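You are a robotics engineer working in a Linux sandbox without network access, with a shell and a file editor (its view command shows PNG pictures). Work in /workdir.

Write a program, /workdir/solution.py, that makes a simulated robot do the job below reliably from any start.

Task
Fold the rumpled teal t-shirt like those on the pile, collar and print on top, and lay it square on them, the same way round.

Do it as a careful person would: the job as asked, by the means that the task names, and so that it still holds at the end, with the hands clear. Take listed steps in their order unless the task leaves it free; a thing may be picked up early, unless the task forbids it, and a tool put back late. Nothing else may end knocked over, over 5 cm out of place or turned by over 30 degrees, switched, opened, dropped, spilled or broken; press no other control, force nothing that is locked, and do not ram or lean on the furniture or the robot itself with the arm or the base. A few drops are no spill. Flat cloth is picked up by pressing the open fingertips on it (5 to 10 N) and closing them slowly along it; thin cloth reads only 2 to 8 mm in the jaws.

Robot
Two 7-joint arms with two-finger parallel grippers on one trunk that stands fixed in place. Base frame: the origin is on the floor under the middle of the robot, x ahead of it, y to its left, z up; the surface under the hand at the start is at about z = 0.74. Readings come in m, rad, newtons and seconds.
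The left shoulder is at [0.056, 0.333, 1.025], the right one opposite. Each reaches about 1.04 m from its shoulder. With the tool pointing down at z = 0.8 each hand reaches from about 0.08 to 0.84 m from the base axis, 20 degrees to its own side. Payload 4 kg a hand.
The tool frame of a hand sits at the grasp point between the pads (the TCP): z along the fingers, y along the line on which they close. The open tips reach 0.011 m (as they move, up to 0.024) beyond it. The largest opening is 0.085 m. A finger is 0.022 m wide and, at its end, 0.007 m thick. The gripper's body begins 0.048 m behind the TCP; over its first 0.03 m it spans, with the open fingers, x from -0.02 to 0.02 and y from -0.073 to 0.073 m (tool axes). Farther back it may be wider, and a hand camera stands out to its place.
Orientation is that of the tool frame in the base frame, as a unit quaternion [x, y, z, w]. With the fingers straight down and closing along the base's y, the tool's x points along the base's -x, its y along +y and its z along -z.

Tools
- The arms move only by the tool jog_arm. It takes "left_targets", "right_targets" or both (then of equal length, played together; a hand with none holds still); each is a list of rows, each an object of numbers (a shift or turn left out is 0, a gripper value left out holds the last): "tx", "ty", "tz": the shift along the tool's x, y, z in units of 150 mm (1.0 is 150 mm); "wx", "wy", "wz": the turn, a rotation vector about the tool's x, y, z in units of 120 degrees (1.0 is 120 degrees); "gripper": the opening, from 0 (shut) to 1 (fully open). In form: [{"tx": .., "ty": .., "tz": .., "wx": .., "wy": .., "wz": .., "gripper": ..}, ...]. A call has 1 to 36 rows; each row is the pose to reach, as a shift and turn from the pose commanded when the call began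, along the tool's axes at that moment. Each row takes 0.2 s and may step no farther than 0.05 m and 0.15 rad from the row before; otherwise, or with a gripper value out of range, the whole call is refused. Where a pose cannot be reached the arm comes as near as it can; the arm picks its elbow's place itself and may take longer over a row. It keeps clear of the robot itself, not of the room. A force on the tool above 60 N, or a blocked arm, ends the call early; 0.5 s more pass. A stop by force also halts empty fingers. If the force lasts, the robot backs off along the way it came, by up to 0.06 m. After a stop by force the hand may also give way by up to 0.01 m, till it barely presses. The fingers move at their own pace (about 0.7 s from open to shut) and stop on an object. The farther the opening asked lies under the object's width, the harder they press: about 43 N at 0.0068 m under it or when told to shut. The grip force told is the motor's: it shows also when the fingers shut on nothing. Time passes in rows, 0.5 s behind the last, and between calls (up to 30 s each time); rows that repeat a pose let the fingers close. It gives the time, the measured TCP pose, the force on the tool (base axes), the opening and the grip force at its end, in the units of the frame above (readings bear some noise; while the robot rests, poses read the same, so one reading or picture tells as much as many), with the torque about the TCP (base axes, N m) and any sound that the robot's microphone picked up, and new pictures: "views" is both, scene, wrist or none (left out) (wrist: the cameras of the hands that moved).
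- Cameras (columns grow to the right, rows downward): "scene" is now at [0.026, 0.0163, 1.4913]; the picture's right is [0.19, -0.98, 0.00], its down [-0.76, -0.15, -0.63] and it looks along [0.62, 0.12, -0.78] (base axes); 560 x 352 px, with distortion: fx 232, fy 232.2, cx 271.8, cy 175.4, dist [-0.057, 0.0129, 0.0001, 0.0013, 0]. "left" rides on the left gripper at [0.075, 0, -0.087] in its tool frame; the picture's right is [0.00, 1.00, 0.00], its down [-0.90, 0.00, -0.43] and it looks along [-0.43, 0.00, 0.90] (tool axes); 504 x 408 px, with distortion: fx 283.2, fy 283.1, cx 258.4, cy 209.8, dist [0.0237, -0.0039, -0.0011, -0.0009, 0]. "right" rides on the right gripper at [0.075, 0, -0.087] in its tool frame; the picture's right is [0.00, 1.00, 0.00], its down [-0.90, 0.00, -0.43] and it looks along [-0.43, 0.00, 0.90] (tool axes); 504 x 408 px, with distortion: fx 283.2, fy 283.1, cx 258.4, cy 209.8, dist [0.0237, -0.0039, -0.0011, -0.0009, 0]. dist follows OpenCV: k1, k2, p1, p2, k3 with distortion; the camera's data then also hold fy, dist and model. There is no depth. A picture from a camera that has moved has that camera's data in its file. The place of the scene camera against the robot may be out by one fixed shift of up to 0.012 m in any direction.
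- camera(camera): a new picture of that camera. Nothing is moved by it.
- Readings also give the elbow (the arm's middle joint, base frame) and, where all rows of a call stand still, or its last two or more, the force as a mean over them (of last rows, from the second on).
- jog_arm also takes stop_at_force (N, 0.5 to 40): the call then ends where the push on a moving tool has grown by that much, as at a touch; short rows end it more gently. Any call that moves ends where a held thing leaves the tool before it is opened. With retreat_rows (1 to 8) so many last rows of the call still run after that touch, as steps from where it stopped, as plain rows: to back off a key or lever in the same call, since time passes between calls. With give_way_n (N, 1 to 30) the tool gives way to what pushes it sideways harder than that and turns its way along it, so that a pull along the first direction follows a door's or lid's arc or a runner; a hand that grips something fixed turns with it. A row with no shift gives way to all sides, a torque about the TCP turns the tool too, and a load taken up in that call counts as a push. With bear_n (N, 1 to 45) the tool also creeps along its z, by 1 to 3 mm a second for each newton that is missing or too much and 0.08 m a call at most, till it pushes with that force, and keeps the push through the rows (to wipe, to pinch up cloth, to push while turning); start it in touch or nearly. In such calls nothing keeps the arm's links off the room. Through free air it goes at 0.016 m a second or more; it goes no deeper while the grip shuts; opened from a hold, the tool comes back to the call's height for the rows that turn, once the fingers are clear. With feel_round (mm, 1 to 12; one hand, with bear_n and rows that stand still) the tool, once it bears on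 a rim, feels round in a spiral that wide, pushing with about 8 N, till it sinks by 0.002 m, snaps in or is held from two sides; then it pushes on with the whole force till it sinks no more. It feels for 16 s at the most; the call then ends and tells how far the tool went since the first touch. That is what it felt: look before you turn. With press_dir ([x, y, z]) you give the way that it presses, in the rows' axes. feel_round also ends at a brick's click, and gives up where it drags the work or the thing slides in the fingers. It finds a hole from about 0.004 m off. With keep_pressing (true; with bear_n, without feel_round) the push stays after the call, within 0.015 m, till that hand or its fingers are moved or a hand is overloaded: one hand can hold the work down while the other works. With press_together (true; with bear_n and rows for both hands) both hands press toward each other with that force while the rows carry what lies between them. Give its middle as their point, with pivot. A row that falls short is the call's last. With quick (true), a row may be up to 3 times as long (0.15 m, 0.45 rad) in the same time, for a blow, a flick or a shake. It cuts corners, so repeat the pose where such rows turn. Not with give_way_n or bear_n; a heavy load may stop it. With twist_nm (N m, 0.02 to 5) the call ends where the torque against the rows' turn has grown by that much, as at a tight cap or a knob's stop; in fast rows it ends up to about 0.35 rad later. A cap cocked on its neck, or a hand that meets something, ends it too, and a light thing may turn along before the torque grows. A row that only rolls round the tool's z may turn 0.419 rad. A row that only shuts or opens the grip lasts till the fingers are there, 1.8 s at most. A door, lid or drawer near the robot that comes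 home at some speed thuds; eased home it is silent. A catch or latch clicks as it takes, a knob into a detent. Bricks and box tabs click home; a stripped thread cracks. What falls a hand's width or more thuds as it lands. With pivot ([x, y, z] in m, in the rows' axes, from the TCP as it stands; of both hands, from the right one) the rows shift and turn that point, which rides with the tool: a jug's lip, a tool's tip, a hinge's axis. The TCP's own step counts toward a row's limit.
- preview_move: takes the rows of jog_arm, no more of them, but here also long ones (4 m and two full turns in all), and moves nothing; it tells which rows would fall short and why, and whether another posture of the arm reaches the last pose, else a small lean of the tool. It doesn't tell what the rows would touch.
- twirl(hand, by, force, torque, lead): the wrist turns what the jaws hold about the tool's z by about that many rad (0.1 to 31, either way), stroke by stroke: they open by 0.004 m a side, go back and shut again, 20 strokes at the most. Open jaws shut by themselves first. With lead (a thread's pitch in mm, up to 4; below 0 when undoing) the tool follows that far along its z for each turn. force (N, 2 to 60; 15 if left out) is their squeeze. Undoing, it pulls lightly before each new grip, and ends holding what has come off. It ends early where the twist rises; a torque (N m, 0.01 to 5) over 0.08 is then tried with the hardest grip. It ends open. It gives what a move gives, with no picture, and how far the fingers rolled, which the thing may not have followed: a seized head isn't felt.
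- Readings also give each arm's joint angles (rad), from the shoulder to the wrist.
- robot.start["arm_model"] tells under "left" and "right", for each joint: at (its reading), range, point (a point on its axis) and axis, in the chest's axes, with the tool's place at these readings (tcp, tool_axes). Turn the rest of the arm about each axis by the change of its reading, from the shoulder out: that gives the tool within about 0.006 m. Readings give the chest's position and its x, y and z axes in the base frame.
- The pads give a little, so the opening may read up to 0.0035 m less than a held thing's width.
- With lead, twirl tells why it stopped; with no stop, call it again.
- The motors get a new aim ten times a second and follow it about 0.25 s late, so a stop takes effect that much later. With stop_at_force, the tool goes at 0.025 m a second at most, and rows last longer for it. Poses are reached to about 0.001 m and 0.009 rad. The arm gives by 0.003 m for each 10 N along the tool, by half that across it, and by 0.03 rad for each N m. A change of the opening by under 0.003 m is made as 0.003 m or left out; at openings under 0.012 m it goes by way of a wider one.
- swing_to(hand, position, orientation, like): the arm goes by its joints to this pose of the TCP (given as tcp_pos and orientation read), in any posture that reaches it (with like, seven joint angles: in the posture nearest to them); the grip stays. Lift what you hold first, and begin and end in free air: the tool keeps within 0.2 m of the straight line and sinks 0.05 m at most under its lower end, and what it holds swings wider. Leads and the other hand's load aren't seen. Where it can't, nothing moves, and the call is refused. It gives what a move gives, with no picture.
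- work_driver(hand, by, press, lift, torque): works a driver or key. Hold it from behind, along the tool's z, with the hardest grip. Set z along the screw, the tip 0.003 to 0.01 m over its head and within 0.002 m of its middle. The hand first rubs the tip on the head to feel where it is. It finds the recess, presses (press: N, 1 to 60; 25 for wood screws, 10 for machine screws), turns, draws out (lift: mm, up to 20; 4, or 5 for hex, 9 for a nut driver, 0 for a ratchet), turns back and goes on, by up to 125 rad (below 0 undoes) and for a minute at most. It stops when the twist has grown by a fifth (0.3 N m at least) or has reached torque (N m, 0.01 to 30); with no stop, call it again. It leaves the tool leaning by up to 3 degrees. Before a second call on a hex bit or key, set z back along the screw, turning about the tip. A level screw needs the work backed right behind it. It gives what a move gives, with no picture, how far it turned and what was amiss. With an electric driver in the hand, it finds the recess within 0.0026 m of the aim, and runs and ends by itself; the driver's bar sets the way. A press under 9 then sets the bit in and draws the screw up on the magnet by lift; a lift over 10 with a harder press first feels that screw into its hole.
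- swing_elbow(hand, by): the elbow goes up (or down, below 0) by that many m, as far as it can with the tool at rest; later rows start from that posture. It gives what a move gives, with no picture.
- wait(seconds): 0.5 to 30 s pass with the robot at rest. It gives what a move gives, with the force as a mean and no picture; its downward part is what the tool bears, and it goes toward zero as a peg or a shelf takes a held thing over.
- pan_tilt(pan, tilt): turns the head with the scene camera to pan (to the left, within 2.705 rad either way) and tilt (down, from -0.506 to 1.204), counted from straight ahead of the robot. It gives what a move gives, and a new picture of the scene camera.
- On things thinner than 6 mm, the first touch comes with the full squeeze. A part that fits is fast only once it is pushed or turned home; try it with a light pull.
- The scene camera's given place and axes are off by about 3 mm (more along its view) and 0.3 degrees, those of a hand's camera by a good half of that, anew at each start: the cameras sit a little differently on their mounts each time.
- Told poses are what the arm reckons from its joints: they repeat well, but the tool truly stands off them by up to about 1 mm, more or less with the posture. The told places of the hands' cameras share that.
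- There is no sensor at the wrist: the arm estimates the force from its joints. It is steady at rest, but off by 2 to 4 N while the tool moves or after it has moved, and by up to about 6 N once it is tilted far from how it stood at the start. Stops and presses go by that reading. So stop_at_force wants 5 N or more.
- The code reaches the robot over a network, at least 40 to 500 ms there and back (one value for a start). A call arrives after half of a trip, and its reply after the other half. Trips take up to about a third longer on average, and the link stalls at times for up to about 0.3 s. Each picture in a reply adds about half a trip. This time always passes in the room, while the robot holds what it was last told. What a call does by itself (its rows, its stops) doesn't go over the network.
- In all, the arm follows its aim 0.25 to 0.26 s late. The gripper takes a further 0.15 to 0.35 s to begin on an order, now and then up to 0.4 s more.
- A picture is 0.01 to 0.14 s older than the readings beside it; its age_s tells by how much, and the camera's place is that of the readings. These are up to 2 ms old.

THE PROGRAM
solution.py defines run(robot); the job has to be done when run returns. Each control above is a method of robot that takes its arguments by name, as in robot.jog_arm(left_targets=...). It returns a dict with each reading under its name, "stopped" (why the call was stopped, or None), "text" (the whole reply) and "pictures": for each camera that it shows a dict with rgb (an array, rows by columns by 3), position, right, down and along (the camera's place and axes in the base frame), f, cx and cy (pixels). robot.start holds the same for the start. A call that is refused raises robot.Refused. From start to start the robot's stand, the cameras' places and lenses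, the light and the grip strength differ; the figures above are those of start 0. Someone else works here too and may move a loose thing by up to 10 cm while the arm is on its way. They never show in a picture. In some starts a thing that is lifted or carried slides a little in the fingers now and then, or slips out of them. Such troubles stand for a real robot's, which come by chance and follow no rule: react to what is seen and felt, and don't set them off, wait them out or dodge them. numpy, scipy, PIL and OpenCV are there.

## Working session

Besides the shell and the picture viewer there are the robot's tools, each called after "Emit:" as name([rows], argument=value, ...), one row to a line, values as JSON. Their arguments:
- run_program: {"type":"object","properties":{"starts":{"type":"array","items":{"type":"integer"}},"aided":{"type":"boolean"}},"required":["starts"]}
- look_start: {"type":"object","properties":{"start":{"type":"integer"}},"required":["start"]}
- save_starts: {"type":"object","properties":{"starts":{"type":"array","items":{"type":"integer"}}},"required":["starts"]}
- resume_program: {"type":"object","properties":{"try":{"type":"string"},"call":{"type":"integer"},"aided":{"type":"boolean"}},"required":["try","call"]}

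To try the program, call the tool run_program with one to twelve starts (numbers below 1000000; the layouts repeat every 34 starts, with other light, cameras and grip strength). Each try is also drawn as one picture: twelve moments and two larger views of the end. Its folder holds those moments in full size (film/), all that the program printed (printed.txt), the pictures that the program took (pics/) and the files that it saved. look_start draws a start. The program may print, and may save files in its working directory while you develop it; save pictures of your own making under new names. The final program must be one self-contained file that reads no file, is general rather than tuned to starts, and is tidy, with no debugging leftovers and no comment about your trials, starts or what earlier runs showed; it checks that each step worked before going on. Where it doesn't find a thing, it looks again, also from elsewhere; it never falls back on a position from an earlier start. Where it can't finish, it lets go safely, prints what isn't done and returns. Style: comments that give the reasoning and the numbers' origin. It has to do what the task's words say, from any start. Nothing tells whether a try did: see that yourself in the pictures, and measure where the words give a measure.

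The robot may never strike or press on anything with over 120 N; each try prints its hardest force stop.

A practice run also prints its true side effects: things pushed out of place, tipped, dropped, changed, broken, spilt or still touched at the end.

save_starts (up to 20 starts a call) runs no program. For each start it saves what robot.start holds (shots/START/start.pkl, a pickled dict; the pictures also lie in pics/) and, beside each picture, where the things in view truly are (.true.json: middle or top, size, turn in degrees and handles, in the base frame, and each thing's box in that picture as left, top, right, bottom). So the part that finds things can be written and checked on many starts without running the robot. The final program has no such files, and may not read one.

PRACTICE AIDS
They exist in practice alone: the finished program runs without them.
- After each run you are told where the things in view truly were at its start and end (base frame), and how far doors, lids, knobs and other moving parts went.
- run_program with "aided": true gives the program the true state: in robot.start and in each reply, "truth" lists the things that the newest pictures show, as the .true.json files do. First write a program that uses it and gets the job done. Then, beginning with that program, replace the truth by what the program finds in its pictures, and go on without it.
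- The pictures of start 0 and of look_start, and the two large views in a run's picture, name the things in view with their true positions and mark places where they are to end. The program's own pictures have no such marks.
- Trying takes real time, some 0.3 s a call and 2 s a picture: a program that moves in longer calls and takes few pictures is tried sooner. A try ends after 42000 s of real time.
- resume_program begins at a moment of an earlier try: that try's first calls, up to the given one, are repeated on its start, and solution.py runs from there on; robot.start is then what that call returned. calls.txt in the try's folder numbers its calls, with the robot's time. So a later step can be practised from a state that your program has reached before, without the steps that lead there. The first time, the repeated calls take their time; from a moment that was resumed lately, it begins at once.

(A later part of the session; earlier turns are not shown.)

```bash
cd /workdir/dev && cat dbg.py work.py x1.py
```

```text
import time, pickle
V = {}
T0 = time.time()
NOTE = [0]
def trace(arms, reply):
    r = arms.read
    s = " ".join(f"{h[0].upper()}{arms.tips(h).round(3).tolist()} F{np.round(r[h + '_wrist_force']).astype(int).tolist()} o{r[h + '_opening'] * 1000:.1f}" for h in HANDS)
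    LOG.write(f"[{r['clock']:.1f}|{time.time() - T0:.0f}] {s} {reply.get('stopped') or ''}\n")
    LOG.write(f"      q {np.round(r['left_joint angles'], 2).tolist()} {np.round(r['right_joint angles'], 2).tolist()}\n")
    for t in reply.get("truth") or []:
        if "own_corners" in t:
            LOG.write(f"      truth {t['own_corners']} neck {t.get('neck')} top {t.get('top_z')} open {t.get('lies_open')}\n")
    LOG.flush()
LOG = open("log.txt", "w")
def note(name, view, points=(), lines=()):
    im = cv2.remap(view.picture["rgb"], view.where, None, cv2.INTER_LINEAR)
    im = (255 * (im / 255.) ** 0.7).astype(np.uint8)
    im[view.cloth & ~morph(view.cloth, cv2.MORPH_ERODE, CELL)] = (255, 80, 80)
    im[~view.seen] //= 2
    px = lambda p: tuple(int(v) for v in ((np.array(p[:2]) - PLAN[0, 0]) / CELL)[::-1])
    for k, p in enumerate(points):
        cv2.circle(im, px(p), 4, [(255, 255, 0), (0, 90, 255), (255, 0, 255), (255, 128, 0)][k % 4], 2)
    for l in lines:
        cv2.polylines(im, [np.array([px(p) for p in l])], False, (255, 255, 0), 1)
    im = np.ascontiguousarray(im[::-1, ::-1][30:420, 30:540])
    cv2.putText(im, f"{NOTE[0]} {name}", (3, 16), 0, 0.6, (255, 0, 0), 2)
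    cv2.imwrite(f"n{NOTE[0]:02d}_{name.split()[0]}.png", im[..., ::-1])
    NOTE[0] += 1

def table_edge(view, start, axis, sign):
    """The first long straight step in brightness met on the way out from a point on the table."""
    grey = np.log(5 + cv2.remap(view.picture["rgb"].mean(2).astype(np.float32), view.where, None, cv2.INTER_LINEAR))
    step = np.abs(np.roll(grey, 2, axis) - np.roll(grey, -2, axis))
    bare = morph(view.seen & ~morph(view.cloth, cv2.MORPH_DILATE, 0.01), cv2.MORPH_ERODE, 0.01)
    bare &= np.abs(PLAN[..., 1 - axis] - start[1 - axis]) < 0.25
    profile = np.ma.median(np.ma.array(step, mask=~bare), axis=1 - axis).filled(0) * (bare.sum(1 - axis) > 30)
    places = PLAN[:, 0, 0] if axis == 0 else PLAN[0, :, 1]
    profile[(places - start[axis]) * sign < 0.1] = 0
    # The floor is a third darker than the table or more; shadows make steps of a few per cent.
    steps = np.flatnonzero(profile > 0.15)
    if not len(steps):
        raise Upset("the table's edge is not to be seen")
    first = steps[0] if sign > 0 else steps[-1]
    return places[np.argmax(profile * (np.abs(places - places[first]) < 0.015))]


def shift_between(scene, wrist, point):
    """How far the outline near a point lies, by the hand camera, from where the scene camera put it."""
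    i, j = np.round((point - PLAN[0, 0]) / CELL).astype(int) + 80
    signed = lambda view: np.pad((view.cloth * 2 - 1).astype(np.float32) * view.seen, 80)
    score = cv2.matchTemplate(signed(wrist)[i - 74:i + 75, j - 74:j + 75],
                              signed(scene)[i - 56:i + 57, j - 56:j + 57] * 1, cv2.TM_CCORR)
    both = cv2.matchTemplate(np.abs(signed(wrist))[i - 74:i + 75, j - 74:j + 75],
                             np.abs(signed(scene))[i - 56:i + 57, j - 56:j + 57], cv2.TM_CCORR)
    shifts = (np.stack(np.indices(score.shape), -1) - 18) * CELL
    misfit = (both - score) / 2 / np.maximum(both, 1) + 3 * (shifts ** 2).sum(-1)
    best = np.unravel_index(np.argmin(misfit), misfit.shape)
    return shifts[best], misfit[best]


class Box:
    """A rectangle on the table: its middle, the way its length runs, its length and its width."""

    def __init__(self, middle, angle, length, width):
        self.middle, self.angle, self.length, self.width = np.array(middle), angle, length, width
        self.axes = np.array([along(angle), along(angle + math.pi / 2)])

    def point(self, lengthwise, across):
        return self.middle + np.array([lengthwise, across]) @ self.axes

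    def local(self, points):
        return (points - self.middle) @ self.axes.T

    def mask(self, margin=0.):
        return (np.abs(self.local(PLAN)) < np.array([self.length, self.width]) / 2 + margin).all(-1)


def box_round(mask, angle):
    """The tightest rectangle round a mask whose length runs about along the angle."""
    points = PLAN[mask].astype(np.float32)
    angle += wrap(math.radians(cv2.minAreaRect(points)[2]) - angle, math.pi / 2)
    box = Box((0, 0), angle, 0, 0)
    low, high = box.local(points).min(0), box.local(points).max(0)
    return Box(box.point(*(low + high) / 2), angle, *(high - low))


def outline(mask):
    return mask & ~morph(mask, cv2.MORPH_ERODE, CELL)


def cell_values(image, points):
    index = np.round((points - PLAN[0, 0]) / CELL).astype(int)
    return image[np.clip(index[..., 0], 0, image.shape[0] - 1), np.clip(index[..., 1], 0, image.shape[1] - 1)]


def print_middle(view, mask):
    """The middle of the lettering, or None where there is none."""
    marks = view.print & mask
    marks &= largest(morph(marks, cv2.MORPH_DILATE, 0.02))
    return PLAN[marks].mean(0) if area(marks) > 0.0001 else None


def middle_line(mask, lettering):
    """The line through the print about which the outline is most nearly its own mirror image,
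    as a Box heading for the collar, and the share of the shirt that its mirror image covers."""
    edge = PLAN[outline(mask)][::3]
    apart = ndimage.distance_transform_edt(~outline(mask)) * CELL
    start = round(heading(lettering - PLAN[mask].mean(0)) / (math.pi / 2)) * math.pi / 2

    def mirrored(box, points):
        return points - 2 * box.local(points)[:, 1:] * box.axes[1]

    lines = [Box(lettering + along(start + math.pi / 2) * shift, start + angle, 0, 0)
             for angle in np.radians(np.arange(-30, 30.1, 1)) for shift in np.arange(-0.015, 0.016, CELL)]
    line = max(lines, key=lambda box: np.exp(-(cell_values(apart, mirrored(box, edge)) / 0.012) ** 2).mean())
    return line, cell_values(mask, mirrored(line, PLAN[mask])).mean()


def ends_of(mask, box, across):
    """Where a line along the box, so far across, enters and leaves the cloth."""
    local = box.local(PLAN[mask])
    run = local[np.abs(local[:, 1] - across) < 0.004, 0]
    if len(run) < 50:
        raise Upset("the fold line misses the shirt")
    return run.min(), run.max()


class Job:
    def __init__(self, robot):
        self.robot, self.arms = robot, Arms(robot)
        self.table = 0.74
        self.pile = None
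        self.holding = set()

    # ---- looking

    def scene(self, reply=None, z=None):
        """The scene camera's view, without what the arms hide."""
        if reply is None:
            reply = self.arms.take(self.robot.camera(camera="scene"))
        picture = reply["pictures"]["scene"]
        hidden = np.zeros(picture["rgb"].shape[:2], np.uint8)
        for hand in HANDS:
            tcp, axes = self.arms.measured(hand)
            chain = [SHOULDER[hand], np.array(self.arms.read[hand + "_elbow"]), tcp - axes[:, 2] * HAND,
                     tcp - axes[:, 2] * 0.03]
            for point in np.vstack([np.linspace(a, b, 12) for a, b in zip(chain, chain[1:])]):
                depth = (point - picture["position"]) @ picture["along"]
                if depth > 0.1:
                    cv2.circle(hidden, tuple(map(int, pixels(picture, point))), int(picture["f"] * 0.06 / depth), 1, -1)
        return self.view(picture, z, hidden > 0)

    def view(self, picture, z, hidden):
        view = View(picture, self.table + 0.005 if z is None else z, hidden)
        if self.pile is not None and (z is None or z < self.pile_top - 0.008):
            view.cloth &= ~self.pile.mask(0.018)
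            view.seen &= ~self.pile.mask(0.018)
        return view

    def wrist(self, reply, hand, z=None):
        """A hand camera's view, down to the row where the fingers begin."""
        picture = reply["pictures"][hand]
        hidden = np.zeros(picture["rgb"].shape[:2], bool)
        tcp, axes = self.arms.measured(hand)
        hidden[int(pixels(picture, tcp + axes @ [0.013, 0, SHUT_TIP + 0.003])[1]):] = True
        return self.view(picture, z, hidden)

    def shirt(self, view):
        mask = largest(view.cloth & ~self.pile.mask(0.02))
        if area(mask) < 0.004:
            raise Upset("the shirt is not to be seen on the table")
        return mask

    def park(self, hand):
        return to((0.42, 0.42 * SIDE[hand]), self.table + 0.3, 0, PINCH_OPEN, (0, 0))

    def touch(self, hand, xy, above):
        """The height of what lies under xy, felt with the fingertips."""
        self.arms.move({hand: [to(xy, above + 0.1), to(z=above)]})
        reply = self.arms.move({hand: [to(z=above - 0.07)]}, pace=0.005, stop_at_force=5)
        if not reply["stopped"]:
            raise Upset("felt no surface where one should be")
        height = self.arms.tips(hand)[2]
        self.arms.move({hand: [to(z=height + 0.1)]})
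        return height

    def survey(self):
        for hand in HANDS:
            self.arms.swing(hand, to((0.48, 0.3 * SIDE[hand]), self.table + 0.28, 0, FULL_OPEN, (0, 0)))
        self.arms.take(self.robot.pan_tilt(pan=0.15, tilt=0.95))
        view = self.scene(self.arms.move({"left": [to((0.7, 0.2), 1.2, grip=PINCH_OPEN)],
                                          "right": [self.park("right")]}, views="scene"))
        note("survey", view)
        labels, count = ndimage.label(view.cloth)
        blobs = sorted((labels == k for k in range(1, count + 1)), key=area)[-2:]
        heap, pile = sorted(blobs, key=lambda m: area(m & view.print))
        middle = PLAN[heap].mean(0)
        self.near, self.right = table_edge(view, middle, 0, -1), table_edge(view, middle, 1, -1)
        rough = box_round(pile, 0)
        self.table = self.touch("right", (self.near + 0.15, self.right + 0.08), self.table + 0.02)
        self.pile_top = self.touch("left", rough.point(0, -0.04), self.table + 0.07)
        reply = self.arms.move({"left": [to(rough.point(0.06, -0.04), self.pile_top + 0.3, lean=(0.1, 0))],
                                "right": [self.park("right")]}, views="wrist")
        close = self.wrist(reply, "left", self.pile_top - 0.005)
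        note("pile", close)
        self.pile = box_round(largest(close.cloth & rough.mask(0.04)), 0)
        self.mid = (self.right + self.pile.middle[1] - self.pile.width / 2) / 2
        self.centre = max(0.57, self.near + 0.33)
        print("table", np.round([self.table, self.near, self.right], 3), "pile", np.round([self.pile_top, *self.pile.middle, self.pile.angle, self.pile.length, self.pile.width], 3))

    # ---- handling

    def yaw_for(self, hand, angle):
        """Of the two headings that close the fingers across `angle`, the one nearer to straight out."""
        if angle is None:
            return self.fixed_yaw[hand]
        return wrap(angle - V.get("yaw0", 0.2) * SIDE[hand], math.pi) + V.get("yaw0", 0.2) * SIDE[hand]

    def hover(self, targets, height=0.12):
        ways = {}
        for hand, (xy, angle) in targets.items():
            clear = max(self.table + height, min(self.arms.spot[hand][2], self.table + 0.2))
            ways[hand] = [to(xy, self.table + height, self.yaw_for(hand, angle), V.get("open", PINCH_OPEN), (0, 0))]
        return self.arms.move(ways, views="both")

    def close_on(self, points, level=None):
        """Press the open tips on the cloth and close them along it."""
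        arms = self.arms
        level = self.table if level is None else level
        for hand in points:
            arms.aim[hand] = arms.measured(hand)
        arms.move({h: [to(xy, level + 0.04), to(z=level + V.get("pre", 0.006))] for h, xy in points.items()})
        try:
            arms.squeeze(list(points))
        except self.robot.Refused as e:
            print("REFUSED", e)
            V["sink"] = 0.0075
            arms.squeeze(list(points))
        self.holding |= set(points)
        for hand in points:
            if arms.opening(hand) < 0.0008:
                raise Upset(f"the {hand} fingers closed on nothing")

    def pinch_corners(self, corners, inset=0.02, height=0.12):
        """corners: {hand: (tip, the way it points)}, as the scene camera saw them."""
        reply = self.hover({h: (tip - out * inset, heading(out)) for h, (tip, out) in corners.items()}, height)
        points = {}
        for hand, (tip, out) in corners.items():
            view = self.wrist(reply, hand)
            seen, way = tip_of(view.cloth & view.seen & within(tip, 0.07), out)
            note("corner", view, [tip, seen])
            if np.linalg.norm(seen - tip) > 0.05:
                raise Upset("the corner is not where it was")
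            points[hand] = seen - unit(way + out) * inset
        self.close_on(points)

    def let_go(self, hands, then=True):
        arms = self.arms
        arms.move({h: [to(z=arms.spot[h][2] + 0.003, grip=0.03), to(z=arms.spot[h][2] + 0.006, grip=0.05), to(z=arms.spot[h][2] + 0.009),
                       to(z=arms.spot[h][2] + 0.012), to(z=arms.spot[h][2] + 0.12)] + [self.park(h)] * then for h in hands}, views="scene")
        self.holding -= set(hands)
        return self.scene(arms.read)

    def trail(self, hand, length):
        """Let the shirt hang from one hand, then draw it out so that its lowest corner lies alone."""
        side, x = SIDE[hand], 0.55
        y = self.mid - 0.14 * side
        here = self.arms.spot[hand]
        free = OTHER[hand]
        ways = {hand: [to(z=here[2] + 0.15), to((x, y), self.table + length + 0.03, 0), to((x, y + 0.44 * side), self.table + length - 0.33)],
                free: [self.park(free), to((0.35, -0.5 * side)), to((0.42, -0.4 * side), self.table + 0.22)]}
        view = self.scene(self.arms.move(ways, views="scene"))
        corner = tip_of(self.shirt(view), (0, -side))
        note("trail", view, [corner[0]])
        return corner

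    def spread(self, span, z, x, y, skew=0., taut=0.):
        """Lift by both hands, side by side and `span` apart."""
        way = along(math.pi / 2 + skew)
        spot = lambda h, d: np.array([x, y]) + way * SIDE[h] * d / 2
        self.arms.move({h: [to(spot(h, span), z, V.get("yawh", 0) * SIDE[h])] for h in HANDS}, views="scene")
        if taut:
            self.arms.move({h: [to(spot(h, span + taut))] for h in HANDS}, pace=0.005, stop_at_force=5, views="scene")
        print("span", np.linalg.norm(self.arms.tips("left") - self.arms.tips("right")).round(3))

    def sweep(self, travel, z, pace=0.046):
        return self.arms.move({h: [to(self.arms.spot[h][:2] + travel, z)] for h in HANDS}, pace=pace, views="scene")

    def pinch_points(self, view, targets):
        """targets: {hand: (point in the scene view, heading of the fold line)}."""
        reply = self.hover(targets, 0.14)
        points = {}
        for hand, (point, _) in targets.items():
            close = self.wrist(reply, hand)
            shift, misfit = shift_between(view, close, point)
            note(f"point {shift.round(3)} {misfit:.2f}", close, [point, point + shift])
            if misfit > 0.1 or np.abs(shift).max() > 0.04:
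                raise Upset("the shirt is not where it was")
            points[hand] = point + shift
        self.close_on(points)

    # ---- spreading

    def collar_tip(self, view):
        mask = self.shirt(view)
        middle, lettering = PLAN[mask].mean(0), print_middle(view, mask)
        points = PLAN[morph(mask, cv2.MORPH_OPEN, CELL) & (True if lettering is None else within(lettering, 0.09))]
        tip = points[np.argmax(np.linalg.norm(points - middle, axis=1))]
        note("collar", view, [tip, middle] + [lettering] * (lettering is not None))
        return tip, unit(tip - middle), lettering

    def take_collar(self):
        tip, out, lettering = self.collar_tip(self.scene(z=self.table + 0.025))
        hand = "left" if tip[1] > 0.02 else "right"
        spot = tip - out * 0.04
        reply = self.arms.move({hand: [to(spot + [0.03, 0], self.table + 0.33, 0, lean=(0.3, 0))],
                                OTHER[hand]: [self.park(OTHER[hand])]}, views="wrist")
        tip, out, _ = self.collar_tip(self.wrist(reply, hand, self.table + 0.012))
        self.pinch_corners({hand: (tip, out)}, height=0.16)
        return hand

    def open_out(self, collar):
        """From the collar in one hand to the shirt lying with one whole side, sleeve to hem, to the fore."""
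        hem = OTHER[collar]
        self.pinch_corners({hem: self.trail(collar, 0.6)})
        self.spread(V.get("na", 0.46), self.table + 0.5, self.near + 0.58, self.mid + 0.1 * SIDE[hem], taut=0.2)
        self.sweep((-0.51, 0), self.table + 0.06)
        view = self.let_go(HANDS)
        mask = self.shirt(view)
        corners = {hem: tip_of(mask, along(0.45 * SIDE[hem])), collar: tip_of(mask, along(0.8 * SIDE[collar]))}
        note("open", view, [c[0] for c in corners.values()])
        return corners, hem

    def lay_flat(self, corners, hem):
        """Hang the shirt by a sleeve and the hem corner of the same side and lay it down print up."""
        arms = self.arms
        self.pinch_corners(corners)
        span = np.linalg.norm(arms.tips("left") - arms.tips("right")) + V.get("bd", -0.005)
        self.spread(span, self.table + 0.54, self.centre + 0.05, self.mid + 0.055 * SIDE[hem])
        way = self.facing(self.centre + 0.05)
        way *= -1 if V.get('over_fold') else 1
        # The sleeve stands 0.1 m further out than the hem, so the hands stand askew by that much.
        low = {h: V.get("skew", 0.1) * (h == hem) for h in HANDS}
        y = {h: arms.spot[h][1] for h in HANDS}
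        if way < 0:
            arms.move({h: [to((self.centre + 0.34, y[h]), self.table + 0.68 - low[h])] for h in HANDS}, views="scene")
        else:
            arms.move({h: [to((self.centre - 0.08, y[h]), self.table + 0.68 - low[h]), to((self.centre - 0.22, y[h]), self.table + 0.55 - low[h])] for h in HANDS}, views="scene")
        arms.move({h: [to((self.centre + way * (0.32 - low[h]), y[h]), self.table + 0.02)] for h in HANDS}, views="scene")
        return self.let_go(HANDS), way

    def facing(self, x):
        """1 if the print of the shirt that hangs at x faces the robot, else -1."""
        wall = np.dstack([np.full(PLAN.shape[:2], x), PLAN[..., 1], PLAN[..., 0] + 0.4])
        upright = View(self.arms.read["pictures"]["scene"], wall)
        sheet = largest(upright.cloth & (np.abs(wall[..., 1] - self.mid) < 0.33) & (wall[..., 2] > self.table + 0.08))
        shown = area(upright.print & sheet)
        note(f"hang {shown:.4f}", upright)
        return 1 if shown > 0.0004 else -1

    def by_the_hem(self, collar):
        arms, hem = self.arms, OTHER[collar]
        self.pinch_corners({hem: self.trail(collar, 0.6)})
        skew = -0.26 * SIDE[hem]
        end = np.array([self.near + 0.08, self.mid - 0.04 * SIDE[hem]])
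        start = end + along(skew) * 0.48
        self.spread(V.get("na", 0.46), self.table + 0.48, *start, skew=skew, taut=0.2)
        self.sweep(end - start, self.table + 0.06)
        view = self.let_go([collar])
        corner = tip_of(self.shirt(view), along(skew + 0.45 * SIDE[hem]))
        note("open", view, [corner[0]])
        self.pinch_corners({collar: corner})
        self.spread(0.34, self.table + 0.63, 0.62, self.mid, taut=0.15)
        way = self.facing(0.62)
        y = {h: arms.spot[h][1] for h in HANDS}
        first, last = (self.near + 0.68, self.near + 0.05) if way < 0 else (self.near + 0.03, self.near + 0.63)
        arms.move({h: [to((first, y[h]), self.table + 0.6)] for h in HANDS}, views="scene")
        arms.move({h: [to((last, y[h]), self.table + 0.02)] for h in HANDS}, views="scene")
        return self.let_go(HANDS), -1

    # ---- folding

    def tuck(self, view, line, across, lift, final=None):
        """Pinch both ends of a fold line and lift it till the flap hangs; on the way back and down
        the flap trails under the body."""
        arms = self.arms
        mask = self.shirt(view)
        low, high = ends_of(mask, line, across)
        ends = [(line.point(low + V.get("inset", 0.02), across), 0), (line.point(high - V.get("inset", 0.02), across), 1)]
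        lengthwise = abs(line.axes[0][0]) > 0.7
        ends.sort(key=lambda e: -e[0][0] * np.sign(line.axes[1][1] * across) if lengthwise else -e[0][1])
        note("tuck", view, [e[0] for e in ends], [[line.point(-0.5, 0), line.point(0.25, 0)]])
        self.pinch_points(view, {h: (end[0], line.angle) for h, end in zip(HANDS, ends)})
        out = line.axes[1] * np.sign(across)
        start = {h: arms.tips(h)[:2] for h in HANDS}
        wide = unit(start["left"] - start["right"])
        swing = 0
        if final is not None:
            half = np.linalg.norm(start["left"] - start["right"]) / 2
            swing = wrap(math.pi / 2 - heading(wide))
            wide, out = np.array([0, 1]), along(heading(out) + swing)
            start = {h: np.array([final, self.mid + SIDE[h] * half]) for h in HANDS}
        self.swung = swing
        ways = {}
        for h, (_, collar_end) in zip(HANDS, ends):
            up = lift if collar_end or final is not None else V.get("hemlift", lift)
            here = start[h] + wide * SIDE[h] * V.get("pull", 0.003)
            ways[h] = [to(z=self.table + 0.02), to(here - out * (up - 0.02), self.table + up, arms.spot[h][3] + swing)]
        arms.move(ways, views="both")
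        arms.move({h: [to(start[h] + wide * SIDE[h] * V.get("pull", 0.003) + out * V.get("over", 0.015), self.table + V.get("drop", 0.02))] for h in HANDS},
                  pace=V.get("pace", 0.035), views="scene")
        return self.let_go(HANDS)

    def over_fold(self, view, way):
        arms = self.arms
        mask = self.shirt(view)
        points = PLAN[mask]
        middle = points.mean(0)
        wide = lambda s: np.ptp(points[(points[:, 1] - middle[1]) * s > 0.1, 0])
        side = 1 if wide(1) > wide(-1) else -1
        line, even = middle_line(mask, middle + [0, 0.05 * side])
        print("even", even)
        half = self.pile.width / 2
        for sign in (np.sign(line.axes[1][0]) * way, -np.sign(line.axes[1][0]) * way):
            mask = self.shirt(view)
            out = line.axes[1] * sign
            hand = "left" if side > 0 else "right"
            corners = {hand: tip_of(mask, out + 0.35 * line.axes[0]), OTHER[hand]: tip_of(mask, out - line.axes[0])}
            note("over", view, [c[0] for c in corners.values()])
            self.pinch_corners(corners)
            ways = {}
            for h in HANDS:
                p = arms.tips(h)[:2]
                r = line.local(p)[1] * sign - half
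                ways[h] = [to(p - out * r * (1 - math.cos(a)) * 0.97, self.table + 0.015 + 0.7 * r * math.sin(a)) for a in np.linspace(0, math.pi, 7)[1:]]
            arms.move(ways, pace=0.04, views="both")
            view = self.let_go(HANDS)
        note("strip", view)

    def fold_sides(self, view, way):
        mask = self.shirt(view)
        lettering = print_middle(view, mask)
        note("flat", view)
        if lettering is None:
            raise Upset("the print is not on top")
        line, even = middle_line(mask, lettering)
        print("even", round(even, 3), "angle", round(math.degrees(line.angle)), "area", round(area(mask), 3))
        if even < V.get("even", 0.75):
            raise Upset("the shirt does not lie flat")
        half = self.pile.width / 2 + 0.003
        sign = np.sign(line.axes[1][0]) * way
        if abs(line.axes[0][0]) > 0.7:
            sign = -np.sign(line.axes[1][1] * line.middle[1])
            V["full"] = 1
        if V.get("full"):
            view = self.tuck(view, line, sign * half, 0.52, self.centre + way * half)
        else:
            view = self.tuck(view, line, sign * half, 0.25)
        mask = self.shirt(view)
        line = self.straight_edge(mask, Box(PLAN[mask].mean(0), line.angle + self.swung, 0, 0), sign)
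        view = self.tuck(view, line, -sign * (self.pile.width + V.get("extra", 0.003)), V.get("lift2", 0.24))
        return view, line

    def straight_edge(self, mask, line, sign):
        """The folded edge on one side, as a line heading like the given one."""
        local = line.local(PLAN[mask])
        low, high = np.percentile(local[:, 0], [0, 100])
        stations = np.linspace(low + 0.06, high - 0.08, 20)
        edge = [(sign * local[np.abs(local[:, 0] - s) < 0.005, 1]).max() * sign for s in stations]
        slope, offset = np.polyfit(stations, edge, 1)
        print("edge bow", np.round(edge - np.polyval([slope, offset], stations), 3).tolist())
        return Box(line.point(0, offset), line.angle + math.atan(slope), 0, 0)

    def stack(self, view, line):
        """Pinch both ends of the cross fold, carry the shirt round and lay it on the pile, collar first."""
        arms, pile = self.arms, self.pile
        mask = self.shirt(view)
        strip = box_round(mask, line.angle)
        at = strip.length / 2 - pile.length - V.get("long", 0.008)
        cross = Box(strip.point(at, 0), strip.angle + math.pi / 2, 0, 0)
        low, high = ends_of(mask, cross, 0)
        inset = V.get("inset2", 0.02)
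        points = {"left": cross.point(high - inset, 0), "right": cross.point(low + inset, 0)}
        note(f"strip {strip.length:.3f} {strip.width:.3f} {high - low:.3f}", view, list(points.values()))
        print("strip", round(strip.length, 3), round(strip.width, 3), round(high - low, 3))
        if high - low > pile.width + 0.045:
            raise Upset("strip too wide")
        self.fixed_yaw = {h: wrap(strip.angle) - SIDE[h] * math.pi / 2 for h in HANDS}
        self.pinch_points(view, {h: (p, None) for h, p in points.items()})
        start = {h: arms.tips(h)[:2] for h in HANDS}
        middle, half = (start["left"] + start["right"]) / 2, np.linalg.norm(start["left"] - start["right"]) / 2 + 0.002
        top = self.pile_top + pile.length + 0.02

        def pair(point, angle, z):
            return {h: to(point + along(angle + math.pi / 2) * SIDE[h] * half, z, angle - SIDE[h] * math.pi / 2) for h in HANDS}

        angle = wrap(strip.angle)
        aside = min(0, pile.width / 2 - 0.012 - half)
        far = pile.point(pile.length / 2 + V.get("beyond", 0.0), aside)
        steps = [pair(middle, angle, top - 0.1)]
        steps += [pair(middle + (far - middle) * s, angle + (pile.angle - angle) * min(1, 1.3 * s), top + 0.0 - 0.1 * (1 - s) ** 3) for s in np.linspace(0.1, 1, 6)]
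        arms.move({h: [s[h] for s in steps] for h in HANDS}, views="both")
        last = pair(pile.point(-pile.length / 2 + V.get("short", 0.008), aside), pile.angle, self.pile_top + V.get("drop2", 0.025))
        arms.move({h: [last[h]] for h in HANDS}, pace=V.get("pace", 0.035), views="both")
        arms.move({h: [to(z=arms.spot[h][2] + 0.002, grip=0.02), to(z=arms.spot[h][2] + 0.004, grip=0.035), to(z=arms.spot[h][2] + 0.007),
                       to(z=arms.spot[h][2] + 0.01), to(z=arms.spot[h][2] + 0.12)] for h in HANDS})
        self.holding = set()
        reply = arms.move({"left": [to(pile.point(-0.1, 0.05), self.pile_top + 0.3), to(pile.point(0.06, -0.04), yaw=0, lean=(0.1, 0))],
                           "right": [to((0.42, 0.05), self.table + 0.25), to((0.45, -0.2), yaw=0.6)]}, views="both")
        corners = [pile.point(a * pile.length / 2, b * pile.width / 2) for a, b in ((1, 1), (1, -1), (-1, -1), (-1, 1), (1, 1))]
        note("end", self.wrist(reply, "left", self.pile_top + 0.02), lines=[corners])
        note("endscene", self.scene(reply, self.pile_top + 0.02), lines=[corners])
def run(robot):
    job=Job(robot); job.survey(); arms=job.arms
    if hasattr(robot,'c'):
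        c=robot.c; n=c.x[c.near(0,0.085,1),:2].astype(float); ctr=c.x[:,:2].mean(0)
        h='left' if n[1]>job.mid else 'right'
        job.hover({h:(n,heading(n-ctr))}); job.close_on({h:n})
    else:
        h=job.take_collar()
    if V.get('hem'): view,way=job.by_the_hem(h)
    else:
        corners,hem=job.open_out(h)
        view,way=job.lay_flat(corners,hem)
    if V.get('over_fold'): return job.over_fold(view,way)
    view,line=job.fold_sides(view,way)
    job.stack(view,line)
```

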